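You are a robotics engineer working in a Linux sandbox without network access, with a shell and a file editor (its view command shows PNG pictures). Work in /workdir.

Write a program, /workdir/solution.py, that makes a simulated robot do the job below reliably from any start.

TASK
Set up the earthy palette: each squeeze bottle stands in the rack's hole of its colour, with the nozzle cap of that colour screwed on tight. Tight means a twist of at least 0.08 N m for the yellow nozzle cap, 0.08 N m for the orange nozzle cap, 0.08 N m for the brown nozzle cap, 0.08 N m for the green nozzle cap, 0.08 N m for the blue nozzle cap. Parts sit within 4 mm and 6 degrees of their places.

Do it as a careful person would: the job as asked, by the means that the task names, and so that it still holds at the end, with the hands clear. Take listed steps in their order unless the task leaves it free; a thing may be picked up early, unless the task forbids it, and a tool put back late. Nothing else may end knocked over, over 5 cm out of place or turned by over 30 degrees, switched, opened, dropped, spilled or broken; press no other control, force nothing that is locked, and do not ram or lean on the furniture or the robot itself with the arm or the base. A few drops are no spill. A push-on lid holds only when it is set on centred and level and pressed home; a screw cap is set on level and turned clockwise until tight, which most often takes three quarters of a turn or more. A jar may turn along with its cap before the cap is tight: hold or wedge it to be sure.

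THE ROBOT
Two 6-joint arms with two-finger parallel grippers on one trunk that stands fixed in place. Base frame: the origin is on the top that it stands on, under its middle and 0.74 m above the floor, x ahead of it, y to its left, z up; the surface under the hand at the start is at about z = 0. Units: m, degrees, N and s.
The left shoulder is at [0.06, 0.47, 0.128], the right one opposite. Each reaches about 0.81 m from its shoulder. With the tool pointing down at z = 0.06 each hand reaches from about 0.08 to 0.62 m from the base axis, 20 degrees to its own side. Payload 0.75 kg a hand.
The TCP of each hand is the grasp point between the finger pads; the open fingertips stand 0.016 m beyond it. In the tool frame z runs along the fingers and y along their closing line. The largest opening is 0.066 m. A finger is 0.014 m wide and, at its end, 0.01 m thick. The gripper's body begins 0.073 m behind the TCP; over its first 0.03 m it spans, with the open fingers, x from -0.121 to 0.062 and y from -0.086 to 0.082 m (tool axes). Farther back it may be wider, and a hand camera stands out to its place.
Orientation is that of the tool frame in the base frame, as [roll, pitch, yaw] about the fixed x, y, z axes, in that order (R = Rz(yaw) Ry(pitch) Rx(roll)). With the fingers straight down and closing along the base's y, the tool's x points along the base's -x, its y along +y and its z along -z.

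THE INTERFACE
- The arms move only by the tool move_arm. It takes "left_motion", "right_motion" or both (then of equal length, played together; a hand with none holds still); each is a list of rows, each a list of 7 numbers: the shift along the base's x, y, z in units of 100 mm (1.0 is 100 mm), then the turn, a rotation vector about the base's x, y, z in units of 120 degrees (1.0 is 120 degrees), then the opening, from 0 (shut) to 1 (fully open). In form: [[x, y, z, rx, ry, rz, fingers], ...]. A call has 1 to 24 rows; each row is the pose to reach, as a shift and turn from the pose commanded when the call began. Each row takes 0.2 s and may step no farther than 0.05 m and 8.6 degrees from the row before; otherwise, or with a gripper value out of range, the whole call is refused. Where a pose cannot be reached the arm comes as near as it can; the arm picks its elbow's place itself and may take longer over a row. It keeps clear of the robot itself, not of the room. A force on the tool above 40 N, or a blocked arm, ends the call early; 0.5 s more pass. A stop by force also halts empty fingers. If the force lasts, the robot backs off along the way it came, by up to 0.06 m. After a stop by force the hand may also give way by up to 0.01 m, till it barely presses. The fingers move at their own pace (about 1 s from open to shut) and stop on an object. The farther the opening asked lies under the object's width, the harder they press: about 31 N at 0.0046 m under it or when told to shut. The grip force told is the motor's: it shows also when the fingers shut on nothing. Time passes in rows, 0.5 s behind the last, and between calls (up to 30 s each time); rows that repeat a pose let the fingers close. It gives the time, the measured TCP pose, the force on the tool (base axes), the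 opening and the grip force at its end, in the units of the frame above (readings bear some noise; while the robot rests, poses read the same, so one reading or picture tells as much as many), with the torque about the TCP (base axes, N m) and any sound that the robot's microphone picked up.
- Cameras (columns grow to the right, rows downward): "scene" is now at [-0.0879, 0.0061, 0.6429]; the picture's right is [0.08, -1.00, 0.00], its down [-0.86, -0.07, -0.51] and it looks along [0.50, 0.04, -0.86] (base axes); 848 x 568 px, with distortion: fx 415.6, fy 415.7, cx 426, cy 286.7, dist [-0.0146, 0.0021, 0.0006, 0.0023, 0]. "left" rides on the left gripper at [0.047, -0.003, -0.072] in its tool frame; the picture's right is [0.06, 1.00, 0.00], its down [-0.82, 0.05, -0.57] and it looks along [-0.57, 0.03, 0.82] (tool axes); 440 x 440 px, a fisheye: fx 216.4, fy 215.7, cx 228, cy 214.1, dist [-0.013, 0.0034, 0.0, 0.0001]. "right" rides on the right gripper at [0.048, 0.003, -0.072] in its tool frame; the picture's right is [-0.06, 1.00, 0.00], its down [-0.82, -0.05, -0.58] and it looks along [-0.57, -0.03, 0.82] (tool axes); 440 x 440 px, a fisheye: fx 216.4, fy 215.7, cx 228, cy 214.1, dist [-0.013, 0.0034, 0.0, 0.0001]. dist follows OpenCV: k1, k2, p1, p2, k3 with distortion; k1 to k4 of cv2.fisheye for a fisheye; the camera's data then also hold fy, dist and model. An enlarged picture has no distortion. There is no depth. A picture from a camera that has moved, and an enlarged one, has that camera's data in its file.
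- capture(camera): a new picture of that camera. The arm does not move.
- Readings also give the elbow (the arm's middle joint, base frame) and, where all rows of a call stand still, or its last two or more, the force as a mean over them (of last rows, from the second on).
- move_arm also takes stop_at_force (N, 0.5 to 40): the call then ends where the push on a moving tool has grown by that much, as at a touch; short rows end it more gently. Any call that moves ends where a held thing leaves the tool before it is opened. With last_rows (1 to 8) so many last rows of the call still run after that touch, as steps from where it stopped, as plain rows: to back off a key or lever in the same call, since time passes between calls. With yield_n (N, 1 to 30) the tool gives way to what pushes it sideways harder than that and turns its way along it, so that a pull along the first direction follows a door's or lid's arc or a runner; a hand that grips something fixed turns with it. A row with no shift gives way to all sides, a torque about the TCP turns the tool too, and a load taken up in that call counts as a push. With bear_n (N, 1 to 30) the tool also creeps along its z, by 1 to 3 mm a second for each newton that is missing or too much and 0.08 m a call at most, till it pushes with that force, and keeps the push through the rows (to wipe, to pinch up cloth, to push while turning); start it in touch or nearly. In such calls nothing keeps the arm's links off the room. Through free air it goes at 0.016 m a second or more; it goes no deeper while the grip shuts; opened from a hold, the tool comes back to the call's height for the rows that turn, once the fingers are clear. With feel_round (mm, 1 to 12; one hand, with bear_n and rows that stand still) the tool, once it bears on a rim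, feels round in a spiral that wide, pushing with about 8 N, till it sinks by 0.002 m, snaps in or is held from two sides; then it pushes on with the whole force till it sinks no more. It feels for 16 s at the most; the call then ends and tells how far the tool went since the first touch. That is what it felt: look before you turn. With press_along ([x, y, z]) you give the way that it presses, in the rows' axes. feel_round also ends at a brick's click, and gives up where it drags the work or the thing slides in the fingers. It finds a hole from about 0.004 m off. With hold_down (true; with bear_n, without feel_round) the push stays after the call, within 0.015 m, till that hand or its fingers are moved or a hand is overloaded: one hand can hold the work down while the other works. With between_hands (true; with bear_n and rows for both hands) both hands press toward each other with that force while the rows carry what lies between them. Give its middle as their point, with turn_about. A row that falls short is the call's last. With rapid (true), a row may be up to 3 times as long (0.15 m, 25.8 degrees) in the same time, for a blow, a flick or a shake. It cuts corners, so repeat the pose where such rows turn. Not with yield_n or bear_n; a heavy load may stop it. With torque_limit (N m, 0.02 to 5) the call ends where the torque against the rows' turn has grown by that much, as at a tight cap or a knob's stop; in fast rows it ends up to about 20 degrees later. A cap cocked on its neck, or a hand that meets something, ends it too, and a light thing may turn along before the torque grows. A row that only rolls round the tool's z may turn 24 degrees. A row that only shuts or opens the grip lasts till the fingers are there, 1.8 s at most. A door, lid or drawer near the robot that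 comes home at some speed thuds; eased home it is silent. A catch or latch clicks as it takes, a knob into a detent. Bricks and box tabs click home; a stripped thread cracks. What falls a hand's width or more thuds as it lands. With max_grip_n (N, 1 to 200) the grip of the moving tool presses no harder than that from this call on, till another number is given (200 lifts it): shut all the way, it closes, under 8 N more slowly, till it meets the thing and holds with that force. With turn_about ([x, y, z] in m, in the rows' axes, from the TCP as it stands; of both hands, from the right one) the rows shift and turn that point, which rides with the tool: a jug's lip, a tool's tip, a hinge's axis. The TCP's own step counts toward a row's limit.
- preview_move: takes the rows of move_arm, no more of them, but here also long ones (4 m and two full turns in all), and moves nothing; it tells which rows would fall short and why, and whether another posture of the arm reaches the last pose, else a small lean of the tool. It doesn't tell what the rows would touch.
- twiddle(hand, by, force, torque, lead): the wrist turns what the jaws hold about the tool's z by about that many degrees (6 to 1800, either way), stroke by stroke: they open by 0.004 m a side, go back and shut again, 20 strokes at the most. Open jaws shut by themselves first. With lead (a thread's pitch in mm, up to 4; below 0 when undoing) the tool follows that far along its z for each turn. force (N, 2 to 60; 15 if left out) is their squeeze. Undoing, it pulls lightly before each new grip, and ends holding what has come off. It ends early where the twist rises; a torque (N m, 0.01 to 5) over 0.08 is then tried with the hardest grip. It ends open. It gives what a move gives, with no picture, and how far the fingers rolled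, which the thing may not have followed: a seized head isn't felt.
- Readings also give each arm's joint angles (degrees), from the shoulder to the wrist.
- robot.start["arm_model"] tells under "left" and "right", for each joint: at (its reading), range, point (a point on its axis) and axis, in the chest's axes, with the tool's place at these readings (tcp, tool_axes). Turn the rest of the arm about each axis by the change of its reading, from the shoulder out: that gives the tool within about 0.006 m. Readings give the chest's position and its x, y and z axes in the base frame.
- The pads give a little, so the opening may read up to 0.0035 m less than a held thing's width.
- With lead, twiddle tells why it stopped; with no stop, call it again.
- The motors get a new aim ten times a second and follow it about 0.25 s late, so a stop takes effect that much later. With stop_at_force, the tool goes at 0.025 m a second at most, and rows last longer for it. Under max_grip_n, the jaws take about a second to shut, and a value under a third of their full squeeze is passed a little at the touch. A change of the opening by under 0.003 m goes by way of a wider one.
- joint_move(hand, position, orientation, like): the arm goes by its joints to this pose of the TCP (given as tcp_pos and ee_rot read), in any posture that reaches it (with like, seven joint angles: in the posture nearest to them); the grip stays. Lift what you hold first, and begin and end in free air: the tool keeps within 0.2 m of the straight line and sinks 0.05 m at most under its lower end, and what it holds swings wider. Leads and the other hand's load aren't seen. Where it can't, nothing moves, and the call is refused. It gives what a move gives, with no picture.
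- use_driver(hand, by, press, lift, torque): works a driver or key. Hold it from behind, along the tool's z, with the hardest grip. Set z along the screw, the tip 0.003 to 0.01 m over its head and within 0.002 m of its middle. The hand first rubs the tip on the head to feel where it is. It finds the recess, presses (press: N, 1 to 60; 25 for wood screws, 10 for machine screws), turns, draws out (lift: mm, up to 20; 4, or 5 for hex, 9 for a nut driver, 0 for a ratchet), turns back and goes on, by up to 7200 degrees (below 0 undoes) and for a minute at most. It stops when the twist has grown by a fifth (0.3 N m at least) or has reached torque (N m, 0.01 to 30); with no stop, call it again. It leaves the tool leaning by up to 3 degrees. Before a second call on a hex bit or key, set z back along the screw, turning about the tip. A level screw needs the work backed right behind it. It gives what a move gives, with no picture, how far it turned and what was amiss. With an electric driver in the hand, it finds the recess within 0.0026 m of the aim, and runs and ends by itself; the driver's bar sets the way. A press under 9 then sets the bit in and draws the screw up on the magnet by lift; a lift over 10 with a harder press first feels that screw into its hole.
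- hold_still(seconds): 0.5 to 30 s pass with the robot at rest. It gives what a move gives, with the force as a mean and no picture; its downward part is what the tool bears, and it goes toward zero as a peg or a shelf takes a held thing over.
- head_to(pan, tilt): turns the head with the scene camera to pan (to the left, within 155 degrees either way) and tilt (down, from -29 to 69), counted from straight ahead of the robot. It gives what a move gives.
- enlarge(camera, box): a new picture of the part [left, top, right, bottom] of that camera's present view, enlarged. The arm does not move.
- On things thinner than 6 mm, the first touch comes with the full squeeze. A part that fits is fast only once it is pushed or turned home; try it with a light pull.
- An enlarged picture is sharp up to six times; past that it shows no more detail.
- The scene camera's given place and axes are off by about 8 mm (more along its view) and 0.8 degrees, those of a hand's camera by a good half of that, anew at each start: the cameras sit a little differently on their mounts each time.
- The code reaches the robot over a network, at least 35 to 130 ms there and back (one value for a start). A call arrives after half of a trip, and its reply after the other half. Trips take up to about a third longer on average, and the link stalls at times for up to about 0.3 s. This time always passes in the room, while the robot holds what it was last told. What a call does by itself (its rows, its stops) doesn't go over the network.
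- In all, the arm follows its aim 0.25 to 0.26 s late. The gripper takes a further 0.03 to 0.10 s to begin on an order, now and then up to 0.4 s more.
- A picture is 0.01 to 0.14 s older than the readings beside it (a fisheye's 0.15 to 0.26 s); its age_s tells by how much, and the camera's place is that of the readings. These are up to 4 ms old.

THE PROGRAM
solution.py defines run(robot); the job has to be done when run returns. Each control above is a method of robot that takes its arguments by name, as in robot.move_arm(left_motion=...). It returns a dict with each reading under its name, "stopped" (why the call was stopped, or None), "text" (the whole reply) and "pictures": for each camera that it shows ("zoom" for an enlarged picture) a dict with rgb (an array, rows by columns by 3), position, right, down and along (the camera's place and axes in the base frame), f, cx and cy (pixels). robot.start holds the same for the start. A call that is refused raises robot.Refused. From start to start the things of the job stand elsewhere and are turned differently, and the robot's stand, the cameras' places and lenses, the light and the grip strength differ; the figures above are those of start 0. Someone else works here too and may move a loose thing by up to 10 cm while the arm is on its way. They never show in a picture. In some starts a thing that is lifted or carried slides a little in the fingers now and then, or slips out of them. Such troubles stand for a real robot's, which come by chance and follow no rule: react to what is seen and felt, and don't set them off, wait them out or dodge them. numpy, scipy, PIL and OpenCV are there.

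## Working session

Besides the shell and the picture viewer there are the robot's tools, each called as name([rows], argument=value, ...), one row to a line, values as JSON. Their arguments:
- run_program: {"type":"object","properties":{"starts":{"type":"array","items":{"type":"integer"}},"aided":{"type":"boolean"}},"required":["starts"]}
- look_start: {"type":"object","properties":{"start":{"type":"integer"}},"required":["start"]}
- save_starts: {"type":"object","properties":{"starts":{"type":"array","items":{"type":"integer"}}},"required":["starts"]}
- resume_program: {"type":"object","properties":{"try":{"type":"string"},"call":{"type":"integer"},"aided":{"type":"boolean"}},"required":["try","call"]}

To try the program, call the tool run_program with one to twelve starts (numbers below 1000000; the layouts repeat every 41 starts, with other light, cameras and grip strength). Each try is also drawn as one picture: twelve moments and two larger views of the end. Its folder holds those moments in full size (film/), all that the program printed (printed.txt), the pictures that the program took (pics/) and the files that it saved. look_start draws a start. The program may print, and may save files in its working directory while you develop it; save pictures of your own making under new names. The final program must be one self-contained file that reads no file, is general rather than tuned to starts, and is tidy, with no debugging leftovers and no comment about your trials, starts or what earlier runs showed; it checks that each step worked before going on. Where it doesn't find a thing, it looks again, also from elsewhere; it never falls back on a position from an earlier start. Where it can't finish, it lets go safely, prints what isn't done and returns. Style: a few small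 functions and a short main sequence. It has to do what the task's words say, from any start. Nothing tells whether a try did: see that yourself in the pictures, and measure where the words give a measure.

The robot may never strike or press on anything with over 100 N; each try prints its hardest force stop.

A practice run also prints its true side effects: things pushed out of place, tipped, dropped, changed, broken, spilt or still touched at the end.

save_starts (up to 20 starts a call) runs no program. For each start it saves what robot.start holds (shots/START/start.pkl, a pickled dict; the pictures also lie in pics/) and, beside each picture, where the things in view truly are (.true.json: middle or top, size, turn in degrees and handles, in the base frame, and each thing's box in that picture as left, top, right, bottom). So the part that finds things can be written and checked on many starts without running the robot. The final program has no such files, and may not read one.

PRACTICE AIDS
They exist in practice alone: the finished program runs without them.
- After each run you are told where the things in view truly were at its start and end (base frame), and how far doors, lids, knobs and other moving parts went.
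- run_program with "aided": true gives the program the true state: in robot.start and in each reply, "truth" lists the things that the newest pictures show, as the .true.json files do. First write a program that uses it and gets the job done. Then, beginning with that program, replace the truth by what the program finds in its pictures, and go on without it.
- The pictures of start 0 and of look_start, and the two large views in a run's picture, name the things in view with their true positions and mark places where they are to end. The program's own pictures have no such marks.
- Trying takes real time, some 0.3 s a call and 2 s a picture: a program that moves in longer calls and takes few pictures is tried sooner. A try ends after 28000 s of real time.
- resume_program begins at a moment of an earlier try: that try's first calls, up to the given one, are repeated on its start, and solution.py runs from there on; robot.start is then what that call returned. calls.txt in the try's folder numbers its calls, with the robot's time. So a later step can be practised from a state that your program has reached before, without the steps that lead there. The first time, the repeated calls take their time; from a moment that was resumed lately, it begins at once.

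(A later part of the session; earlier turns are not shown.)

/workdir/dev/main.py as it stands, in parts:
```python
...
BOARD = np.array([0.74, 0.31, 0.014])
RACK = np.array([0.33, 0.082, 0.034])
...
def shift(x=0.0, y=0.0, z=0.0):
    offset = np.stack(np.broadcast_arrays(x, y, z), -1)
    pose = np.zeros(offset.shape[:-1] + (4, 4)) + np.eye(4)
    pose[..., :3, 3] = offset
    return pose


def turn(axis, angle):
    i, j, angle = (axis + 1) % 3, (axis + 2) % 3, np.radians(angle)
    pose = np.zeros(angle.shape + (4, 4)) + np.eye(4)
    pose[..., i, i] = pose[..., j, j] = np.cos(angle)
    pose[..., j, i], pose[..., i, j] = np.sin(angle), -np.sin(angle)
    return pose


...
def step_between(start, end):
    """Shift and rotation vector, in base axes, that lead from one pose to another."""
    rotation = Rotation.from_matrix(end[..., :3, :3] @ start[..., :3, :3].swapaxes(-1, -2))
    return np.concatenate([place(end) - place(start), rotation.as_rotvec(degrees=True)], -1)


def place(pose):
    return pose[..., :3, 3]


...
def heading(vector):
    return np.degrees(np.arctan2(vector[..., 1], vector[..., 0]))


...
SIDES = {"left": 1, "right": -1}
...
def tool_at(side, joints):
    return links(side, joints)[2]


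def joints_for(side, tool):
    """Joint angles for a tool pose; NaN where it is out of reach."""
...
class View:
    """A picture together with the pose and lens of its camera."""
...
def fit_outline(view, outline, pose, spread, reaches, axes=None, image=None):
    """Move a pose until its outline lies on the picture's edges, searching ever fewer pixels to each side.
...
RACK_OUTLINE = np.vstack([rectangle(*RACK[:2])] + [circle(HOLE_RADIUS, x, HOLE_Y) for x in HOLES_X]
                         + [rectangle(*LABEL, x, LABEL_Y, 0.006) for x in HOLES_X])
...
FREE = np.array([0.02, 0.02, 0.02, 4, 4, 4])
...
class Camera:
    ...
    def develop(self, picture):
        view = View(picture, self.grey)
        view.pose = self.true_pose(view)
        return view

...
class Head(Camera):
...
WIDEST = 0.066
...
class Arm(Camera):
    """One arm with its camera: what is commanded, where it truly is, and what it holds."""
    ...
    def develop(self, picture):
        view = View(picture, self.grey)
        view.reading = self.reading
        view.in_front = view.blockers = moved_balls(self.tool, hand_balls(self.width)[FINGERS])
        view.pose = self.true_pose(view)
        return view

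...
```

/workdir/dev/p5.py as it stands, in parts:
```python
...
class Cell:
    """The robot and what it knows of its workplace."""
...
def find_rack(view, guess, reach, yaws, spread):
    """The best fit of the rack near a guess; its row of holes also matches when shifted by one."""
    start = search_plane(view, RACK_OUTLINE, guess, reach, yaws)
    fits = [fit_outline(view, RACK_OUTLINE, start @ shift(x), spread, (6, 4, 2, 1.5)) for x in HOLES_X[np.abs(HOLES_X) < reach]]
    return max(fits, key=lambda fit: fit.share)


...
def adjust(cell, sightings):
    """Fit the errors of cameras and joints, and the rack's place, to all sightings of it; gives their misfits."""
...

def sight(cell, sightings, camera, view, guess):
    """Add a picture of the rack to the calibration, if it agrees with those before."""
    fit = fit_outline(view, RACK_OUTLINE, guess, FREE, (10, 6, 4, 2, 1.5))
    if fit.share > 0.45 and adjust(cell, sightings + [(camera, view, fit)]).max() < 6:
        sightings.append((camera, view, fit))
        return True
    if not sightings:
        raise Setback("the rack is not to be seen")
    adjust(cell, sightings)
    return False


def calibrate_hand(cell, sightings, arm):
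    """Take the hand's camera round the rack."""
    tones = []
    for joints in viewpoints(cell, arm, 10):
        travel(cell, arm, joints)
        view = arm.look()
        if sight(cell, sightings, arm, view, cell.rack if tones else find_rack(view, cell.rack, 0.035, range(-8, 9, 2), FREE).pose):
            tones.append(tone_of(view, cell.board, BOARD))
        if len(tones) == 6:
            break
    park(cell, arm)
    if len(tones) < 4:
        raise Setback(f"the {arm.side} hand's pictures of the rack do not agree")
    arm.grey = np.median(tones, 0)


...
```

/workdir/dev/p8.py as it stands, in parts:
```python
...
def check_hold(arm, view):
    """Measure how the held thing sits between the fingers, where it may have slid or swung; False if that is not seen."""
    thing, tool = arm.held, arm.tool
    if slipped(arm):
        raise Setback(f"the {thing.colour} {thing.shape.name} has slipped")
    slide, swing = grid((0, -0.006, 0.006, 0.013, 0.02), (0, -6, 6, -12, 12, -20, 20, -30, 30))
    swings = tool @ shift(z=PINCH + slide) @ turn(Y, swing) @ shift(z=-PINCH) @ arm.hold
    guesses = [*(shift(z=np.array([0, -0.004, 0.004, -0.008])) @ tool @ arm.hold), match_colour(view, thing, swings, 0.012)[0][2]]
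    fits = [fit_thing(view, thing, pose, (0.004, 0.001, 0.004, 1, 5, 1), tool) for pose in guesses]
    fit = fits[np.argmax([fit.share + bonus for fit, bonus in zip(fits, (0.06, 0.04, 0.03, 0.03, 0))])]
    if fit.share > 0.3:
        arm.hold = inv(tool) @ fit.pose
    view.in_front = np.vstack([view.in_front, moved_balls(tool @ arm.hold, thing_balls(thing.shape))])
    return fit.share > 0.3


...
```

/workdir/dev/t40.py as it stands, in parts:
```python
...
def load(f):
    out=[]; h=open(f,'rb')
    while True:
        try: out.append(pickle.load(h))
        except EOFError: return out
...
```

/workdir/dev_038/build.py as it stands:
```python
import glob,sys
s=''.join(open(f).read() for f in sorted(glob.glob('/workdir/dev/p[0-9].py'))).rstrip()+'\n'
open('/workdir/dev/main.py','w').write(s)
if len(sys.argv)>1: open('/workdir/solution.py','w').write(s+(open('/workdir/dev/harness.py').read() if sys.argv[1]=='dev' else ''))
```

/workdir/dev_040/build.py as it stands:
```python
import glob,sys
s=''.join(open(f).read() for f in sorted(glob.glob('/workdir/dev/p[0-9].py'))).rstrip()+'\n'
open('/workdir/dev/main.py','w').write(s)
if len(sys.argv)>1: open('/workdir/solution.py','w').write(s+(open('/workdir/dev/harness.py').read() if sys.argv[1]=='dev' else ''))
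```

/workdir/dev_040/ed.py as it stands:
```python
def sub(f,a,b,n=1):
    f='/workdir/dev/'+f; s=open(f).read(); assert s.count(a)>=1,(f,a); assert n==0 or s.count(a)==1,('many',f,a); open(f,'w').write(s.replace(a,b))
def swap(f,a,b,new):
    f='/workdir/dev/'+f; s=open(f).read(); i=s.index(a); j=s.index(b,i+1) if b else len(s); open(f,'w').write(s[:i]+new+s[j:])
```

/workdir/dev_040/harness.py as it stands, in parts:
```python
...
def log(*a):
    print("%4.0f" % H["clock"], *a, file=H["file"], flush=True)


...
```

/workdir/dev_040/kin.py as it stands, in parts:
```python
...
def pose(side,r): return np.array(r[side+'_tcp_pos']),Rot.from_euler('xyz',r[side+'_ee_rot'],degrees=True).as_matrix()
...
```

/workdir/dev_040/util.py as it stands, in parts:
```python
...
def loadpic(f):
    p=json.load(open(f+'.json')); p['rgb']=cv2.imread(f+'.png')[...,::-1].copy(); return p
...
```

```bash
cd /workdir/dev; python - <<'EOF'
from ed import *
sub('p8.py','(0.06, 0.04, 0.03, 0.03, 0)','(0.07, 0.03, 0.03, 0, 0.02)')
EOF
python build.py dev; grep -c FAKE ../solution.py
```

```text
0
```

run_program(starts=[454,456,458,462,464,465,468,471,473,477], aided=true)

```text
start 454: the program ran to its end; ended at 1225 s after 618 calls; force stops 0; side effects: none; picture: runs/046_start454/film.png
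truly, at the start (base frame, m): paint bottle rack middle [0.318, 0.028, 0.031], turned 134.0 degrees; yellow squeeze bottle middle [0.59, 0.295, 0.02], turned -90.0 degrees; orange squeeze bottle middle [0.291, 0.443, 0.02], turned -3.0 degrees; brown squeeze bottle middle [0.349, 0.297, 0.065], turned -41.0 degrees; green squeeze bottle middle [0.485, 0.446, 0.02], turned -18.0 degrees; blue squeeze bottle middle [0.416, 0.241, 0.065], turned 61.0 degrees; yellow nozzle cap middle [0.322, -0.289, 0.037], turned -104.0 degrees; orange nozzle cap middle [0.305, -0.354, 0.037], turned -36.0 degrees; brown nozzle cap middle [0.552, -0.355, 0.014], turned 88.0 degrees; green nozzle cap middle [0.377, -0.211, 0.037], turned -153.0 degrees; blue nozzle cap middle [0.21, -0.242, 0.037], turned 136.0 degrees; bottle work board middle [0.352, -0.014, 0.007], turned -91.0 degrees; palette leaflet middle [0.627, -0.052, 0.133], turned -90.0 degrees
truly, at the end (base frame, m): paint bottle rack middle [0.317, 0.027, 0.031], turned 134.0 degrees; yellow squeeze bottle middle [0.4, -0.071, 0.073], turned 38.0 degrees; orange squeeze bottle middle [0.357, -0.025, 0.073], turned 177.0 degrees; brown squeeze bottle middle [0.313, 0.023, 0.073], turned -96.0 degrees; green squeeze bottle middle [0.268, 0.068, 0.073], turned 74.0 degrees; blue squeeze bottle middle [0.225, 0.115, 0.073], turned 9.0 degrees; yellow nozzle cap middle [0.4, -0.071, 0.133], turned -130.0 degrees; orange nozzle cap middle [0.357, -0.025, 0.133], turned -38.0 degrees; brown nozzle cap middle [0.313, 0.023, 0.133], turned 171.0 degrees; green nozzle cap middle [0.268, 0.068, 0.133], turned -116.0 degrees; blue nozzle cap middle [0.225, 0.115, 0.133], turned 150.0 degrees; folded yellow t-shirt middle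 [0.209, 0.739, 0.031], turned -89.0 degrees; folded yellow t-shirt middle [0.201, 0.742, 0.01], turned -91.0 degrees
Setback: the left hand's pictures of the rack do not agree
Done.

start 456: the program ran to its end; ended at 971 s after 540 calls; force stops 0; side effects: none; picture: runs/046_start456/film.png
truly, at the start (base frame, m): paint bottle rack middle [0.244, 0.006, 0.031], turned -91.0 degrees; yellow squeeze bottle middle [0.449, 0.309, 0.051], turned 96.0 degrees; orange squeeze bottle middle [0.341, 0.152, 0.065], turned 75.0 degrees; brown squeeze bottle middle [0.117, 0.035, 0.065], turned 59.0 degrees; green squeeze bottle middle [0.116, 0.126, 0.065], turned -161.0 degrees; blue squeeze bottle middle [0.346, 0.218, 0.065], turned 1.0 degrees; yellow nozzle cap middle [0.362, -0.122, 0.037], turned 53.0 degrees; orange nozzle cap middle [0.365, -0.309, 0.037], turned 96.0 degrees; brown nozzle cap middle [0.391, -0.014, 0.037], turned 166.0 degrees; green nozzle cap middle [0.102, -0.203, 0.037], turned -87.0 degrees; blue nozzle cap middle [0.131, -0.115, 0.037], turned -175.0 degrees; bottle work board middle [0.251, 0.006, 0.007], turned -91.0 degrees; palette leaflet middle [0.525, 0.047, 0.133], turned -89.0 degrees
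truly, at the end (base frame, m): paint bottle rack middle [0.245, 0.007, 0.031], turned -91.0 degrees; yellow squeeze bottle middle [0.254, 0.136, 0.073], turned 35.0 degrees; orange squeeze bottle middle [0.252, 0.071, 0.073], turned 44.0 degrees; brown squeeze bottle middle [0.251, 0.008, 0.073], turned 33.0 degrees; green squeeze bottle middle [0.25, -0.056, 0.073], turned 169.0 degrees; blue squeeze bottle middle [0.249, -0.12, 0.073], turned -109.0 degrees; yellow nozzle cap middle [0.254, 0.136, 0.133], turned 80.0 degrees; orange nozzle cap middle [0.252, 0.071, 0.133], turned 162.0 degrees; brown nozzle cap middle [0.251, 0.008, 0.133], turned -173.0 degrees; green nozzle cap middle [0.25, -0.056, 0.133], turned 96.0 degrees; blue nozzle cap middle [0.249, -0.12, 0.133], turned 94.0 degrees; palette leaflet middle [0.525, 0.047, 0.133], turned -89.0 degrees
Setback: the green cap is no longer there
Done.

start 458: the program ran to its end; ended at 869 s after 498 calls; force stops 0; side effects: none; picture: runs/046_start458/film.png
truly, at the start (base frame, m): paint bottle rack middle [0.308, -0.033, 0.031], turned -112.0 degrees; yellow squeeze bottle middle [0.275, 0.18, 0.065], turned -71.0 degrees; orange squeeze bottle middle [0.265, 0.291, 0.065], turned 162.0 degrees; brown squeeze bottle middle [0.182, 0.302, 0.065], turned -10.0 degrees; green squeeze bottle middle [0.357, 0.365, 0.051], turned 73.0 degrees; blue squeeze bottle middle [0.077, 0.204, 0.051], turned 89.0 degrees; yellow nozzle cap middle [0.305, -0.456, 0.023], turned -14.0 degrees; orange nozzle cap middle [0.272, -0.406, 0.037], turned 88.0 degrees; brown nozzle cap middle [0.17, -0.064, 0.037], turned 82.0 degrees; green nozzle cap middle [0.386, -0.413, 0.037], turned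 -111.0 degrees; blue nozzle cap middle [0.109, -0.165, 0.037], turned -11.0 degrees; bottle work board middle [0.259, -0.052, 0.007], turned -90.0 degrees; palette leaflet middle [0.534, -0.065, 0.133], turned -91.0 degrees
truly, at the end (base frame, m): paint bottle rack middle [0.309, -0.032, 0.031], turned -112.0 degrees; yellow squeeze bottle middle [0.363, 0.085, 0.073], turned -90.0 degrees; orange squeeze bottle middle [0.338, 0.026, 0.073], turned 123.0 degrees; brown squeeze bottle middle [0.314, -0.033, 0.073], turned 8.0 degrees; green squeeze bottle middle [0.291, -0.093, 0.073], turned 50.0 degrees; blue squeeze bottle middle [0.267, -0.153, 0.073], turned -40.0 degrees; yellow nozzle cap middle [0.363, 0.085, 0.133], turned 132.0 degrees; orange nozzle cap middle [0.338, 0.026, 0.133], turned 147.0 degrees; brown nozzle cap middle [0.314, -0.033, 0.133], turned 15.0 degrees; green nozzle cap middle [0.291, -0.093, 0.133], turned -68.0 degrees; blue nozzle cap middle [0.267, -0.153, 0.133], turned -175.0 degrees; palette leaflet middle [0.534, -0.065, 0.133], turned -91.0 degrees
Setback: the green cap is no longer there
Done.

start 462: the program ran to its end; ended at 963 s after 506 calls; force stops 0; side effects: none; picture: runs/046_start462/film.png
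truly, at the start (base frame, m): paint bottle rack middle [0.352, -0.052, 0.031], turned -90.0 degrees; yellow squeeze bottle middle [0.368, 0.272, 0.065], turned 180.0 degrees; orange squeeze bottle middle [0.213, -0.133, 0.065], turned 167.0 degrees; brown squeeze bottle middle [0.445, 0.104, 0.065], turned 112.0 degrees; green squeeze bottle middle [0.319, 0.343, 0.051], turned 157.0 degrees; blue squeeze bottle middle [0.212, 0.177, 0.065], turned 167.0 degrees; yellow nozzle cap middle [0.571, -0.351, 0.011], turned 32.0 degrees; orange nozzle cap middle [0.49, -0.072, 0.037], turned 0.0 degrees; brown nozzle cap middle [0.301, -0.38, 0.037], turned 94.0 degrees; green nozzle cap middle [0.251, -0.439, 0.023], turned 54.0 degrees; blue nozzle cap middle [0.264, -0.228, 0.037], turned -91.0 degrees; bottle work board middle [0.359, -0.052, 0.007], turned -90.0 degrees; folded yellow t-shirt middle [0.209, 0.739, 0.031], turned -89.0 degrees; orange tray middle [0.454, 0.797, 0.015], turned -90.0 degrees; folded yellow t-shirt middle [0.201, 0.742, 0.01], turned -91.0 degrees
truly, at the end (base frame, m): paint bottle rack middle [0.352, -0.051, 0.031], turned -90.0 degrees; yellow squeeze bottle middle [0.358, 0.078, 0.073], turned 154.0 degrees; orange squeeze bottle middle [0.36, 0.014, 0.073], turned 106.0 degrees; brown squeeze bottle middle [0.359, -0.05, 0.073], turned 151.0 degrees; green squeeze bottle middle [0.358, -0.114, 0.073], turned 168.0 degrees; blue squeeze bottle middle [0.358, -0.179, 0.073], turned 138.0 degrees; yellow nozzle cap middle [0.358, 0.078, 0.133], turned -179.0 degrees; orange nozzle cap middle [0.36, 0.014, 0.133], turned 83.0 degrees; brown nozzle cap middle [0.359, -0.05, 0.133], turned 87.0 degrees; green nozzle cap middle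 [0.358, -0.114, 0.133], turned 4.0 degrees; blue nozzle cap middle [0.358, -0.179, 0.133], turned -60.0 degrees; folded yellow t-shirt middle [0.209, 0.739, 0.031], turned -89.0 degrees; folded yellow t-shirt middle [0.201, 0.742, 0.01], turned -91.0 degrees
Done.

start 464: the program ran to its end; ended at 1042 s after 553 calls; force stops 0; side effects: none; picture: runs/046_start464/film.png
truly, at the start (base frame, m): paint bottle rack middle [0.302, -0.002, 0.031], turned -90.0 degrees; yellow squeeze bottle middle [0.364, 0.298, 0.065], turned 46.0 degrees; orange squeeze bottle middle [0.084, 0.275, 0.02], turned -89.0 degrees; brown squeeze bottle middle [0.072, 0.13, 0.02], turned 90.0 degrees; green squeeze bottle middle [0.248, 0.359, 0.065], turned 15.0 degrees; blue squeeze bottle middle [0.39, 0.193, 0.065], turned 136.0 degrees; yellow nozzle cap middle [0.237, -0.418, 0.014], turned -4.0 degrees; orange nozzle cap middle [0.121, -0.184, 0.023], turned 112.0 degrees; brown nozzle cap middle [0.459, -0.279, 0.037], turned 0.0 degrees; green nozzle cap middle [0.174, -0.309, 0.037], turned -133.0 degrees; blue nozzle cap middle [0.324, -0.404, 0.023], turned -145.0 degrees; bottle work board middle [0.309, -0.002, 0.007], turned -90.0 degrees; palette leaflet middle [0.577, -0.002, 0.133], turned -90.0 degrees
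truly, at the end (base frame, m): paint bottle rack middle [0.301, -0.002, 0.031], turned -90.0 degrees; yellow squeeze bottle middle [0.308, 0.125, 0.073], turned -30.0 degrees; orange squeeze bottle middle [0.307, 0.063, 0.073], turned -104.0 degrees; brown squeeze bottle middle [0.309, -0.003, 0.073], turned -135.0 degrees; green squeeze bottle middle [0.307, -0.067, 0.073], turned 15.0 degrees; blue squeeze bottle middle [0.309, -0.131, 0.073], turned 2.0 degrees; yellow nozzle cap middle [0.308, 0.125, 0.133], turned 105.0 degrees; orange nozzle cap middle [0.307, 0.063, 0.133], turned 150.0 degrees; brown nozzle cap middle [0.309, -0.003, 0.133], turned 14.0 degrees; green nozzle cap middle [0.307, -0.067, 0.133], turned -138.0 degrees; blue nozzle cap middle [0.309, -0.131, 0.133], turned 147.0 degrees
Done.

start 465: the program ran to its end; ended at 1094 s after 598 calls; force stops 0; side effects: none; picture: runs/046_start465/film.png
truly, at the start (base frame, m): paint bottle rack middle [0.34, 0.142, 0.031], turned -75.0 degrees; yellow squeeze bottle middle [0.398, 0.485, 0.02], turned 179.0 degrees; orange squeeze bottle middle [0.315, 0.364, 0.065], turned -173.0 degrees; brown squeeze bottle middle [0.465, 0.192, 0.065], turned -67.0 degrees; green squeeze bottle middle [0.172, 0.196, 0.051], turned -172.0 degrees; blue squeeze bottle middle [0.27, 0.496, 0.02], turned 1.0 degrees; yellow nozzle cap middle [0.425, -0.067, 0.037], turned 92.0 degrees; orange nozzle cap middle [0.218, -0.06, 0.037], turned -68.0 degrees; brown nozzle cap middle [0.348, -0.382, 0.011], turned 74.0 degrees; green nozzle cap middle [0.412, -0.372, 0.011], turned -164.0 degrees; blue nozzle cap middle [0.311, -0.371, 0.014], turned -1.0 degrees; bottle work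 board middle [0.359, 0.048, 0.007], turned -90.0 degrees; palette leaflet middle [0.627, 0.048, 0.133], turned -90.0 degrees
truly, at the end (base frame, m): paint bottle rack middle [0.339, 0.143, 0.031], turned -75.0 degrees; yellow squeeze bottle middle [0.313, 0.269, 0.073], turned -103.0 degrees; orange squeeze bottle middle [0.329, 0.208, 0.073], turned 155.0 degrees; brown squeeze bottle middle [0.346, 0.146, 0.073], turned -110.0 degrees; green squeeze bottle middle [0.361, 0.083, 0.073], turned -171.0 degrees; blue squeeze bottle middle [0.379, 0.021, 0.073], turned -154.0 degrees; yellow nozzle cap middle [0.313, 0.269, 0.133], turned 124.0 degrees; orange nozzle cap middle [0.329, 0.208, 0.133], turned -46.0 degrees; brown nozzle cap middle [0.346, 0.146, 0.133], turned 47.0 degrees; green nozzle cap middle [0.361, 0.083, 0.133], turned -141.0 degrees; blue nozzle cap middle [0.379, 0.021, 0.133], turned 139.0 degrees
Done.

start 468: the program ran to its end; ended at 1184 s after 687 calls; force stops 0; side effects: none; picture: runs/046_start468/film.png
truly, at the start (base frame, m): paint bottle rack middle [0.302, -0.002, 0.031], turned -90.0 degrees; yellow squeeze bottle middle [0.178, 0.297, 0.065], turned 43.0 degrees; orange squeeze bottle middle [0.114, 0.16, 0.051], turned 42.0 degrees; brown squeeze bottle middle [0.434, 0.392, 0.051], turned 166.0 degrees; green squeeze bottle middle [0.198, 0.443, 0.02], turned -22.0 degrees; blue squeeze bottle middle [0.414, -0.019, 0.065], turned -99.0 degrees; yellow nozzle cap middle [0.188, -0.185, 0.037], turned 74.0 degrees; orange nozzle cap middle [0.375, -0.091, 0.037], turned 114.0 degrees; brown nozzle cap middle [0.105, -0.063, 0.011], turned 102.0 degrees; green nozzle cap middle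 [0.515, -0.353, 0.011], turned -69.0 degrees; blue nozzle cap middle [0.414, -0.336, 0.037], turned 102.0 degrees; bottle work board middle [0.309, -0.002, 0.007], turned -90.0 degrees; palette leaflet middle [0.582, 0.006, 0.133], turned -90.0 degrees
truly, at the end (base frame, m): paint bottle rack middle [0.301, -0.002, 0.031], turned -90.0 degrees; yellow squeeze bottle middle [0.306, 0.127, 0.073], turned 12.0 degrees; orange squeeze bottle middle [0.307, 0.063, 0.073], turned 53.0 degrees; brown squeeze bottle middle [0.308, -0.003, 0.073], turned 124.0 degrees; green squeeze bottle middle [0.307, -0.067, 0.073], turned -128.0 degrees; blue squeeze bottle middle [0.307, -0.131, 0.073], turned -116.0 degrees; yellow nozzle cap middle [0.306, 0.127, 0.133], turned 152.0 degrees; orange nozzle cap middle [0.307, 0.063, 0.133], turned 39.0 degrees; brown nozzle cap middle [0.308, -0.003, 0.133], turned -24.0 degrees; green nozzle cap middle [0.307, -0.067, 0.133], turned -64.0 degrees; blue nozzle cap middle [0.307, -0.131, 0.133], turned 86.0 degrees
Setback: something is in the way of the left hand
Setback: the green cap is no longer there
Done.

start 471: the program ran to its end; ended at 1045 s after 576 calls; force stops 0; side effects: none; picture: runs/046_start471/film.png
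truly, at the start (base frame, m): paint bottle rack middle [0.306, -0.054, 0.031], turned -102.0 degrees; yellow squeeze bottle middle [0.396, 0.285, 0.065], turned 61.0 degrees; orange squeeze bottle middle [0.105, 0.052, 0.065], turned 63.0 degrees; brown squeeze bottle middle [0.162, -0.063, 0.065], turned 32.0 degrees; green squeeze bottle middle [0.139, 0.252, 0.065], turned -24.0 degrees; blue squeeze bottle middle [0.392, 0.354, 0.051], turned -147.0 degrees; yellow nozzle cap middle [0.373, -0.297, 0.037], turned -174.0 degrees; orange nozzle cap middle [0.046, -0.27, 0.011], turned -93.0 degrees; brown nozzle cap middle [0.179, -0.364, 0.037], turned -30.0 degrees; green nozzle cap middle [0.208, -0.448, 0.023], turned 155.0 degrees; blue nozzle cap middle [0.12, -0.175, 0.037], turned -11.0 degrees; palette leaflet middle [0.527, -0.052, 0.133], turned -90.0 degrees; bottle work board middle [0.259, -0.052, 0.007], turned -90.0 degrees; orange tray middle [0.354, 0.797, 0.015], turned -90.0 degrees
truly, at the end (base frame, m): paint bottle rack middle [0.306, -0.055, 0.031], turned -102.0 degrees; yellow squeeze bottle middle [0.341, 0.07, 0.073], turned -1.0 degrees; orange squeeze bottle middle [0.327, 0.007, 0.073], turned 81.0 degrees; brown squeeze bottle middle [0.313, -0.057, 0.073], turned -17.0 degrees; green squeeze bottle middle [0.299, -0.119, 0.073], turned -34.0 degrees; blue squeeze bottle middle [0.286, -0.182, 0.073], turned 96.0 degrees; yellow nozzle cap middle [0.341, 0.07, 0.133], turned -139.0 degrees; orange nozzle cap middle [0.327, 0.007, 0.133], turned 20.0 degrees; brown nozzle cap middle [0.313, -0.057, 0.133], turned -7.0 degrees; green nozzle cap middle [0.299, -0.119, 0.133], turned 151.0 degrees; blue nozzle cap middle [0.286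, -0.182, 0.133], turned -75.0 degrees; palette leaflet middle [0.527, -0.052, 0.133], turned -90.0 degrees
Done.

start 473: the program ran to its end; ended at 1116 s after 606 calls; force stops 0; side effects: none; picture: runs/046_start473/film.png
truly, at the start (base frame, m): paint bottle rack middle [0.352, -0.052, 0.031], turned -90.0 degrees; yellow squeeze bottle middle [0.487, 0.067, 0.065], turned -160.0 degrees; orange squeeze bottle middle [0.235, -0.031, 0.065], turned 63.0 degrees; brown squeeze bottle middle [0.274, 0.162, 0.065], turned 88.0 degrees; green squeeze bottle middle [0.218, 0.259, 0.065], turned 19.0 degrees; blue squeeze bottle middle [0.608, 0.29, 0.02], turned -95.0 degrees; yellow nozzle cap middle [0.457, -0.306, 0.037], turned 34.0 degrees; orange nozzle cap middle [0.281, -0.374, 0.037], turned 139.0 degrees; brown nozzle cap middle [0.149, -0.356, 0.011], turned 156.0 degrees; green nozzle cap middle [0.44, 0.004, 0.037], turned -46.0 degrees; blue nozzle cap middle [0.269, -0.451, 0.023], turned 82.0 degrees; folded yellow t-shirt middle [0.209, 0.739, 0.031], turned -89.0 degrees; orange tray middle [0.454, 0.797, 0.015], turned -90.0 degrees; folded yellow t-shirt middle [0.201, 0.742, 0.01], turned -91.0 degrees; bottle work board middle [0.359, -0.052, 0.007], turned -90.0 degrees
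truly, at the end (base frame, m): paint bottle rack middle [0.353, -0.053, 0.031], turned -90.0 degrees; yellow squeeze bottle middle [0.361, 0.075, 0.073], turned 115.0 degrees; orange squeeze bottle middle [0.359, 0.012, 0.073], turned 33.0 degrees; brown squeeze bottle middle [0.361, -0.052, 0.073], turned 75.0 degrees; green squeeze bottle middle [0.359, -0.116, 0.073], turned 23.0 degrees; blue squeeze bottle middle [0.358, -0.18, 0.073], turned -81.0 degrees; yellow nozzle cap middle [0.361, 0.075, 0.133], turned 89.0 degrees; orange nozzle cap middle [0.359, 0.012, 0.133], turned 174.0 degrees; brown nozzle cap middle [0.361, -0.052, 0.133], turned -92.0 degrees; green nozzle cap middle [0.359, -0.116, 0.133], turned 168.0 degrees; blue nozzle cap middle [0.358, -0.18, 0.133], turned 4.0 degrees; folded yellow t-shirt middle [0.209, 0.739, 0.031], turned -89.0 degrees
Done.

start 477: the program ran to its end; ended at 941 s after 508 calls; force stops 0; side effects: none; picture: runs/046_start477/film.png
truly, at the start (base frame, m): paint bottle rack middle [0.356, 0.089, 0.031], turned 95.0 degrees; yellow squeeze bottle middle [0.265, 0.402, 0.065], turned 80.0 degrees; orange squeeze bottle middle [0.195, 0.394, 0.065], turned 98.0 degrees; brown squeeze bottle middle [0.226, 0.11, 0.065], turned 79.0 degrees; green squeeze bottle middle [0.221, 0.248, 0.065], turned 112.0 degrees; blue squeeze bottle middle [0.303, 0.339, 0.065], turned -102.0 degrees; yellow nozzle cap middle [0.208, -0.12, 0.037], turned -132.0 degrees; orange nozzle cap middle [0.536, -0.235, 0.023], turned 100.0 degrees; brown nozzle cap middle [0.301, -0.29, 0.037], turned -112.0 degrees; green nozzle cap middle [0.239, -0.312, 0.023], turned -24.0 degrees; blue nozzle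 cap middle [0.318, -0.231, 0.037], turned 136.0 degrees; bottle work board middle [0.333, 0.074, 0.007], turned -90.0 degrees; palette leaflet middle [0.617, 0.024, 0.133], turned -91.0 degrees
truly, at the end (base frame, m): paint bottle rack middle [0.355, 0.089, 0.031], turned 95.0 degrees; yellow squeeze bottle middle [0.359, -0.04, 0.073], turned 72.0 degrees; orange squeeze bottle middle [0.353, 0.025, 0.073], turned 171.0 degrees; brown squeeze bottle middle [0.347, 0.089, 0.073], turned 73.0 degrees; green squeeze bottle middle [0.341, 0.153, 0.073], turned 106.0 degrees; blue squeeze bottle middle [0.335, 0.215, 0.073], turned -146.0 degrees; yellow nozzle cap middle [0.359, -0.04, 0.133], turned -164.0 degrees; orange nozzle cap middle [0.353, 0.025, 0.133], turned 118.0 degrees; brown nozzle cap middle [0.347, 0.089, 0.133], turned -148.0 degrees; green nozzle cap middle [0.341, 0.153, 0.133], turned -29.0 degrees; blue nozzle cap middle [0.335, 0.215, 0.133], turned 99.0 degrees; bottle work board middle [0.332, 0.074, 0.007], turned -90.0 degrees
Done.
```

```bash
cd /workdir/runs; head -16 046_start454/log.txt | cut -c1-330; for s in 468 456 458; do echo == $s; grep -B4 -A5 SETBACK 046_start$s/log.txt | cut -c1-170; done
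```

```text
   5   find_rack 0.89 [ 0.5 -2.3 -2.7 -0.4 -0.5 -0.4]
  17   find_rack 0.96 [18.7  0.9  8.6 -0.6 -2.9  6.2]
  96 SETBACK the left hand's pictures of the rack do not agree
  96 RECOVER
  99   find_rack 0.88 [ 0.3 -2.2 -1.8 -0.4 -0.4 -0.4]
 111   find_rack 0.94 [17.7  0.9  9.1 -0.7 -3.   6.1]
 190   find_rack 0.97 [12.7  3.5  5.1  0.1 -4.7  5.6]
 245   sightings  0.92:0.4 0.95:1.1 0.95:1.1 0.46:1.8 0.46:1.7 0.88:7.1 0.46:1.8 0.90:10.4 0.46:1.7 0.87:2.0 0.87:2.0 0.85:10.5 0.87:2.0 0.91:12.1 0.87:1.9 0.92:0.4 0.94:1.1 0.94:1.1 0.94:1.1 0.94:1.1 0.94:1.1 0.92:0.8 0.88:0.7 0.95:0.6 0.93:1.5 0.97:2.0 0.98:2.0 0.95:2.0 0.87:2.0 0.89:2.1 0.96:2.1 0.94:2.8 holes ok True
 245   cal scene [ 5.4 -4.1  3.3  0.4  0.3 -0.3] [103.   94.8  81.8]
 245   cal left [ 0.8  0.  -0.1 -4.3 -2.   6.8 -3.4 -2.4  1.5  0.3 -0.1  0.4] [126.2 114.3  99.2]
 245   cal right [-1.6 -0.2  0.2  1.6  1.2  5.4 -3.1 -4.1  5.2 -0.2 -0.1  0.3] [114.1 103.9  91.1]
 245   rack [ 2.3 -5.5  0.   0.   0.  -0.6] board [ 2.8 -6.5  7. ] leaflet [ -89.1   -6.  -133. ] table [  35. -690.  710.  560.]
 245   locate yeB [ 6.4 -2.7 -3.5] tilt 90/90 v033
 245   locate orB [ 6.9  2.  -4.4] tilt 90/90 v034
 245   locate brB [ 2.4 -1.7  0.4] tilt 0/0 v035
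 245   locate grB [ 8.1 -1.  -4.3] tilt 90/90 v036
== 468
 290    in place brB 0.73 v040
 290 MOVE grB left cost 9.7 [ 100. -150.    0.] lean 0 tilts [41.4 50. ] real 487
 303   locate grB [ 2.9  0.3 -0.8] tilt 90/90 v041
 303    admitted [ 7.6 11.1  1.3  6.7 16.7 -0. ] 0.05
 311 SETBACK something is in the way of the left hand
 311 RECOVER
 318 MOVE grB left cost 10.9 [190.   0.  14.] lean 0 tilts [51.1 40. ] real 538
 332   locate grB [ 3.9 -0.7  0.6] tilt 90/90 v042
 332    admitted [ 6.1 12.1  1.7  2.3  5.6  0. ] 0.05
 342    hold [ 3.1 -1.1  1.3] tilt 90/90 pinch [-7.5 -0.7 20.3] [ 37.   -0.4 -43.7] True v043
--
1084 MOVE grC right cost 2.2 home lean 0 tilts [0. 0.] real 1415
1088   locate grC NONE v095
1088   doubted grC  [-30.8 -58.6   0.9] tilt 0/0
1088   locate grC [ -9.2 -13.    1.4] tilt 0/0 v096
1088 SETBACK the green cap is no longer there
1088 RECOVER
1095   doubted grC  [-19.2 -35.    1.4] tilt 0/0
1095   locate grC [-2.8 -0.9  0.4] tilt 0/0 v097
1095 MOVE grC right cost 2.3 home lean 0 tilts [0. 0.] real 1427
1099   locate grC [-2.5  0.5  0.6] tilt 0/0 v098
== 456
 854 MOVE grC right cost 4.5 [ 385. -270.   14.] lean 0 tilts [10. 10.] real 1180
 864   locate grC NONE v078
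 864   doubted grC  [-78.2 -23.2   0.8] tilt 0/0
 864   locate grC [ 0.8 -1.6  1.2] tilt 0/0 v079
 864 SETBACK the green cap is no longer there
 864 RECOVER
 872 MOVE grC right cost 2.6 home lean 0 tilts [0. 0.] real 1196
 882   locate grC [ 0.8 -0.4  1.6] tilt 0/0 v080
 890    hold [0.7 0.5 0.1] tilt 0/0 pinch [-1.3 -1.6  7.8] [ -0.3  -0.3 -57.3] True v081
 898    hold [1.4 0.8 0.3] tilt 1/0 pinch [-5.9 -2.5  8. ] [ -0.5  -0.2 -57.3] True v082
== 458
 332 MOVE grC right cost 2.1 home lean 0 tilts [0. 0.] real 533
 338   locate grC NONE v044
 338   doubted grC  [  8.1 -62.5   0.9] tilt 0/0
 338   locate grC [ -0.5 -15.7   2.4] tilt 0/0 v045
 338 SETBACK the green cap is no longer there
 338 RECOVER
 347   doubted grC  [ -0.5 -15.7   2.4] tilt 0/0
 347   locate grC [-3.2  0.1  0.9] tilt 0/0 v046
 347 MOVE grC right cost 2.1 home lean 0 tilts [0. 0.] real 577
 355   locate grC [-3.   0.1  2.1] tilt 0/0 v047
```

```bash
cd /workdir/dev; cat t34.py; python t34.py 046 | tail -55 | cut -c1-150
```

```text
import glob,re,sys,numpy as np
rows=[];pts=[]
for d in sorted(sum([glob.glob('/workdir/runs/%s_*'%r) for r in sys.argv[1:]],[])):
    seq=None
    for l in open(d+'/log.txt'):
        m=re.search(r'TIGHTEN (\w+) rel ([\d.]+)',l)
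        if m: r0=float(m[2]); seq=[]; continue
        m=re.search(r'spin (\d+) tz (\S+) \[(.*?)\] \[(.*?)\] ([\d.]+)',l)
        if m and seq is not None: seq.append((float(m[1]),float(m[2]),(float(m[5])-r0+180)%360-180,float(m[3].split(',')[2]))); continue
        m=re.search(r'TIGHT (\w+) rel ([\d.]+)',l)
        if m:
            s=np.array(seq); end=(float(m[2])-r0+180)%360-180
            rows.append((end,s[-3:,1].mean(),s[-1,1],s[-1,2]-s[-2,2],s[:,0].sum(),d[14:]+' '+m[1])); pts+= [p for p in seq if p[0]<=20]
for r in sorted(rows): print('end %4.0f mean3 %.2f last %.2f d %3.0f total %4.0f %s'%r)
p=np.array(pts)
for lo in range(-60,30,5):
    k=(p[:,2]>=lo)&(p[:,2]<lo+5)
    if k.any(): print(lo,k.sum(),'%.3f %.3f'%(p[k,1].mean(),p[k,1].std()))
end   -9 mean3 0.14 last 0.19 d   2 total  740 046_start465 brC
end   -9 mean3 0.16 last 0.15 d   1 total  760 046_start456 yeC
end   -9 mean3 0.16 last 0.17 d   1 total  760 046_start464 yeC
end   -8 mean3 0.18 last 0.23 d   4 total  740 046_start465 yeC
end   -7 mean3 0.14 last 0.18 d   1 total  780 046_start471 yeC
end   -7 mean3 0.16 last 0.15 d   1 total  760 046_start462 yeC
end   -7 mean3 0.16 last 0.14 d   2 total  760 046_start454 brC
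end   -7 mean3 0.17 last 0.24 d   2 total  740 046_start454 grC
end   -6 mean3 0.15 last 0.17 d   3 total  740 046_start456 orC
end   -6 mean3 0.15 last 0.21 d   5 total  740 046_start477 orC
end   -6 mean3 0.15 last 0.14 d   3 total  760 046_start473 yeC
end   -5 mean3 0.15 last 0.13 d   0 total  780 046_start473 orC
end   -5 mean3 0.15 last 0.17 d   0 total  800 046_start464 brC
end   -5 mean3 0.15 last 0.15 d   1 total  760 046_start456 brC
end   -2 mean3 0.16 last 0.22 d   3 total  740 046_start468 orC
end   -1 mean3 0.15 last 0.15 d   2 total  780 046_start456 grC
end   -1 mean3 0.15 last 0.11 d   2 total  760 046_start468 yeC
end   -1 mean3 0.15 last 0.17 d   3 total  740 046_start465 grC
end   -1 mean3 0.16 last 0.18 d   7 total  740 046_start454 blC
end   -1 mean3 0.17 last 0.24 d   6 total  740 046_start477 blC
end   -1 mean3 0.17 last 0.17 d   0 total  760 046_start458 orC
end   -1 mean3 0.18 last 0.19 d   3 total  760 046_start454 yeC
end   -1 mean3 0.18 last 0.19 d   5 total  760 046_start462 brC
end    0 mean3 0.14 last 0.19 d  -1 total  760 046_start471 blC
end    0 mean3 0.14 last 0.15 d  -1 total  860 046_start458 blC
end    0 mean3 0.14 last 0.18 d   0 total  760 046_start473 blC
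end    0 mean3 0.14 last 0.19 d  11 total  740 046_start477 yeC
end    0 mean3 0.15 last 0.21 d   5 total  740 046_start471 brC
end    0 mean3 0.15 last 0.20 d   6 total  740 046_start464 grC
end    0 mean3 0.15 last 0.13 d   9 total  740 046_start462 orC
end    0 mean3 0.15 last 0.16 d   0 total  780 046_start468 blC
end    0 mean3 0.15 last 0.16 d   0 total  800 046_start465 blC
end    0 mean3 0.16 last 0.18 d   8 total  760 046_start471 orC
end    0 mean3 0.16 last 0.20 d   0 total  760 046_start471 grC
end    0 mean3 0.17 last 0.14 d  -1 total  760 046_start468 brC
end    0 mean3 0.17 last 0.18 d   1 total  780 046_start464 blC
end    0 mean3 0.17 last 0.25 d   9 total  740 046_start458 brC
end    0 mean3 0.17 last 0.21 d   5 total  740 046_start464 orC
end    0 mean3 0.17 last 0.27 d   5 total  740 046_start458 grC
end    0 mean3 0.18 last 0.26 d   5 total  740 046_start465 orC
end    0 mean3 0.18 last 0.28 d   3 total  740 046_start462 grC
end    0 mean3 0.18 last 0.20 d   0 total  760 046_start458 yeC
end    0 mean3 0.19 last 0.25 d   5 total  740 046_start477 grC
end    0 mean3 0.19 last 0.22 d   0 total  760 046_start454 orC
end    0 mean3 0.19 last 0.19 d   0 total  760 046_start473 grC
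end    1 mean3 0.14 last 0.15 d   0 total  780 046_start468 grC
end    1 mean3 0.15 last 0.17 d   5 total  780 046_start473 brC
end    1 mean3 0.15 last 0.19 d   6 total  740 046_start462 blC
end    1 mean3 0.16 last 0.21 d   5 total  740 046_start477 brC
end    1 mean3 0.18 last 0.21 d   0 total  760 046_start456 blC
-15 11 0.137 0.022
-10 53 0.157 0.037
-5 31 0.175 0.035
0 50 0.179 0.038
```

```bash
cd /workdir/runs; python - <<'EOF'
import glob,re,numpy as np
S=[]
for d in sorted(glob.glob('04[0-6]_start*')+glob.glob('03[89]_start*')):
    for l in open(d+'/log.txt'):
        if 'sightings' in l:
            p=[(float(a),float(b)) for a,b in re.findall(r'([\d.]+):([\d.]+)',l)]
            S+=p
            if min(x[0] for x in p)<0.68 or max(x[1] for x in p)>4.5 or len(p)>13: print(d,len(p),' '.join('%.2f:%.1f'%x for x in p)[:260])
S=np.array(S); print(len(S),np.histogram(S[:,0],np.arange(.4,1.01,.05))[0])
EOF
```

```text
038_start27 14 0.90:0.4 0.94:0.4 0.89:0.4 0.95:0.4 0.90:1.0 0.91:1.8 0.96:2.0 0.88:2.0 0.88:2.0 0.92:1.9 0.88:1.9 0.85:2.0 0.89:1.9 0.87:2.0
038_start44 14 0.92:0.2 0.96:0.9 0.96:0.9 0.93:1.3 0.85:1.2 0.85:0.8 0.92:1.4 0.87:1.5 0.95:1.5 0.89:1.5 0.89:1.6 0.89:1.7 0.90:2.0 0.93:2.2
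039_start60 15 0.90:0.2 0.91:0.6 0.91:0.6 0.91:0.6 0.82:0.5 0.90:1.1 0.95:1.7 0.92:1.8 0.83:1.8 0.92:1.8 0.87:1.8 0.72:1.8 0.84:1.8 0.79:2.1 0.88:2.6
040_start50 14 0.90:0.5 0.94:0.6 0.87:0.5 0.85:0.4 0.97:0.4 0.88:0.6 0.79:0.7 0.91:1.1 0.91:1.1 0.89:0.7 0.87:2.0 0.87:2.8 0.91:2.4 0.93:2.5
041_start68 14 0.88:0.2 0.90:0.9 0.89:0.6 0.99:0.7 0.87:0.8 0.95:1.2 0.89:1.2 0.92:1.2 0.92:1.2 0.91:1.2 0.90:1.2 0.82:1.2 0.88:1.5 0.94:1.5
046_start454 32 0.92:0.4 0.95:1.1 0.95:1.1 0.46:1.8 0.46:1.7 0.88:7.1 0.46:1.8 0.90:10.4 0.46:1.7 0.87:2.0 0.87:2.0 0.85:10.5 0.87:2.0 0.91:12.1 0.87:1.9 0.92:0.4 0.94:1.1 0.94:1.1 0.94:1.1 0.94:1.1 0.94:1.1 0.92:0.8 0.88:0.7 0.95:0.6 0.93:1.5 0.97:2.0 0.98:2.0 0.95:2.0 0.87:
1078 [  0   4   0   0   0   2   8  27 102 374 354 206]
```

```bash
cd /workdir/dev; ls ../runs/046_start454/pics | head -50 | tr '\n' ' '; cat ../runs/046_start454/pics/$(ls ../runs/046_start454/pics | grep left.json | head -2 | tail -1); cat util.py | head -50
```

```text
000_left.json 000_left.png 000_right.json 000_right.png 000_scene.json 000_scene.png 004_scene.json 004_scene.png 005_zoom.json 005_zoom.png 006_scene.json 006_scene.png 010_left.json 010_left.png 015_left.json 015_left.png 017_left.json 017_left.png 020_left.json 020_left.png 023_left.json 023_left.png 027_left.json 027_left.png 030_left.json 030_left.png 034_left.json 034_left.png 038_left.json 038_left.png 042_left.json 042_left.png 049_scene.json 049_scene.png 050_zoom.json 050_zoom.png 051_scene.json 051_scene.png 055_left.json 055_left.png 059_left.json 059_left.png 062_left.json 062_left.png 064_left.json 064_left.png 067_left.json 067_left.png 071_left.json 071_left.png {"position": [0.3192, 0.0316, 0.3224], "right": [0.0463, -0.9985, 0.0319], "down": [-0.9948, -0.0431, 0.0924], "along": [-0.0908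, -0.036, -0.9952], "f": 216.4, "cx": 228.0, "cy": 214.1, "fy": 215.7, "dist": [-0.013, 0.0034, 0.0, 0.0001], "model": "fisheye", "age_s": 0.209}import json,glob,pickle,time,cv2,numpy as np
from main import *
from mont import mont
np.set_printoptions(precision=2,suppress=True,linewidth=200)
def shot(n):
    T={}
    for f in glob.glob(f'/workdir/shots/{n}/pics/*.true.json'):
        for t in json.load(open(f))['things']: T[t['name']]=t
    return pickle.load(open(f'/workdir/shots/{n}/start.pkl','rb')),T
def loadpic(f):
    p=json.load(open(f+'.json')); p['rgb']=cv2.imread(f+'.png')[...,::-1].copy(); return p
def draw(v,*pts,z=1,gamma=1):
    im=cv2.resize((255*(v.rgb[...,::-1]/255)**gamma).astype(np.uint8),None,fx=z,fy=z,interpolation=cv2.INTER_CUBIC)
    for P,c in zip(pts,[(255,255,0),(255,0,255),(0,255,0),(0,0,255)]*9):
        for q in (v.project(P[:,:3]) if P.shape[1]>2 else P):
            if np.isfinite(q).all() and abs(q).max()<5000: cv2.circle(im,(int(round((q[0]+.5)*z-.5)),int(round((q[1]+.5)*z-.5))),1,c,-1)
    return im
def true_top(t): return shift(*t['centre'][:2],t['centre'][2]+t['size'][2]/2)@turn(Z,t['yaw'])
```

```bash
cd /workdir/dev; cat > e13.py <<'EOF'
from ed import *
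sub('p5.py','''def sight(cell, sightings, camera, view, guess):
    """Add a picture of the rack to the calibration, if it agrees with those before."""
    fit = fit_outline(view, RACK_OUTLINE, guess, FREE, (10, 6, 4, 2, 1.5))
    if fit.share > 0.45 and''','''def sight(cell, sightings, camera, view, *guesses):
    """Add a picture of the rack to the calibration, if it agrees with those before."""
    fit = max((fit_outline(view, RACK_OUTLINE, guess, FREE, (10, 6, 4, 2, 1.5)) for guess in guesses), key=lambda one: one.share)
    if fit.share > 0.6 and''')
sub('p5.py','cell.rack if tones else find_rack(view, cell.rack, 0.035, range(-8, 9, 2), FREE).pose)','cell.rack, find_rack(view, cell.rack, 0.035, range(-10, 11, 2), FREE).pose)')
EOF
python e13.py; python build.py
cat > t52.py <<'EOF'
from fake import *
import sys
d='/workdir/runs/'+sys.argv[1]+'/pics/'
class R: pass
st=pickle.load(open('/workdir/shots/%d/start.pkl'%3,'rb'))
lines=open(d+'../trace.txt').read().split('\n')
def make(side):
    a=Arm.__new__(Arm); a.side=a.name=side; a.grey=np.ones(3); a.errors=np.zeros(12); a.width=a.opening=WIDEST; a.held=None; return a
c=Cell.__new__(Cell); c.arms=[make(s) for s in SIDES]; c.head=Head(None)
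files=sorted(glob.glob(d+'*.json')); names=[f.split('/')[-1][:-5] for f in files]
rack=find_rack(c.head.develop(loadpic(d+names[3])), shift(0.3, 0, BOARD[2] + RACK[2]), 0.3, np.arange(0, 360, 2.5), FREE).pose
c.rack=shift(*place(rack)[:2], BOARD[2] + RACK[2]) @ turn(Z, heading(rack[:3, 0])); S=[]
sight(c,S,c.head,c.head.develop(loadpic(d+names[4])),rack)
v=pickle.load(open(d+'../v002.pkl','rb')); a=c.arms[0]; lens=inv(tool_at('left',v['reading']))@v['given']
for n in names[6:16]:
    p=loadpic(d+n); a.reading=joints_for('left',View(p).pose@inv(lens)); view=a.develop(p); t=time.time()
    f=find_rack(view, c.rack, 0.035, range(-10, 11, 2), FREE); g=fit_outline(view, RACK_OUTLINE, c.rack, FREE, (10, 6, 4, 2, 1.5))
    off=step_between(c.rack,f.pose)*[1e3,1e3,1e3,1,1,1]
    ok=sight(c,S,a,view,c.rack,f.pose)
    print(n,ok,'%.2f %.2f'%(g.share,f.share),off,a.errors*np.where(a.DOUBT<.1,1000,1),'%.1fs'%(time.time()-t))
print(adjust(c,S))
EOF
OMP_NUM_THREADS=1 python t52.py 046_start454
```

```text
010_left True 0.23 0.96 [21.35  0.19  8.56 -0.64 -2.9   6.62] [-2.02 -0.09  1.21 -1.35 -0.49  3.98  0.41 -1.41  0.18 -0.15 -0.11  0.25] 1.3s
015_left True 0.32 0.96 [-21.36   6.47 -17.45   4.13   2.1   -1.94] [ 0.07  0.33 -0.3  -4.27 -2.11  6.24 -2.64 -2.19  0.17  0.46  0.08  0.39] 1.3s
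017_left True 0.94 0.94 [-1.01  0.73 -0.02  0.39  0.62 -0.29] [ 0.5   0.17 -0.19 -4.32 -2.15  6.89 -3.29 -1.87  0.73  0.38  0.06  0.43] 0.8s
020_left True 0.82 0.82 [-0.2  -0.75 -1.13 -0.07  0.61 -0.06] [ 0.49 -0.02 -0.17 -4.36 -2.15  6.77 -3.   -2.06  2.37  0.32 -0.23  0.42] 0.9s
023_left True 0.85 0.86 [ 0.08 -0.61  0.33  0.14 -0.22  0.07] [ 0.41  0.03 -0.15 -4.3  -2.15  6.73 -2.84 -1.87  1.76  0.4  -0.18  0.42] 1.3s
027_left True 0.92 0.92 [-0.05 -0.13  0.28 -0.05  0.24  0.06] [ 0.4   0.03 -0.15 -4.3  -2.15  6.71 -2.85 -1.93  1.7   0.4  -0.18  0.42] 1.4s
030_left True 0.86 0.85 [ 0.15  0.11  0.28  0.26 -0.07 -0.08] [ 0.4   0.03 -0.15 -4.3  -2.15  6.71 -2.84 -1.94  1.72  0.39 -0.18  0.42] 1.5s
034_left True 0.96 0.95 [ 0.06  0.48 -0.28  0.4  -0.15 -0.05] [ 0.44  0.02 -0.07 -4.34 -2.18  6.77 -2.47 -1.68  1.28  0.44 -0.22  0.42] 1.6s
038_left True 0.92 0.92 [ 0.87 -0.88  0.59 -0.25  0.26 -0.13] [ 0.4   0.12 -0.28 -4.32 -2.06  6.68 -2.61 -2.33  1.75  0.35 -0.23  0.42] 1.7s
042_left True 0.95 0.95 [-0.23  0.32  0.3   0.13  0.31 -0.11] [ 0.44  0.04 -0.24 -4.33 -2.09  6.73 -3.14 -2.22  2.24  0.36 -0.15  0.42] 2.1s
[0.53 1.22 1.04 1.66 1.94 1.76 0.94 0.94 2.22 2.51 1.72]
```

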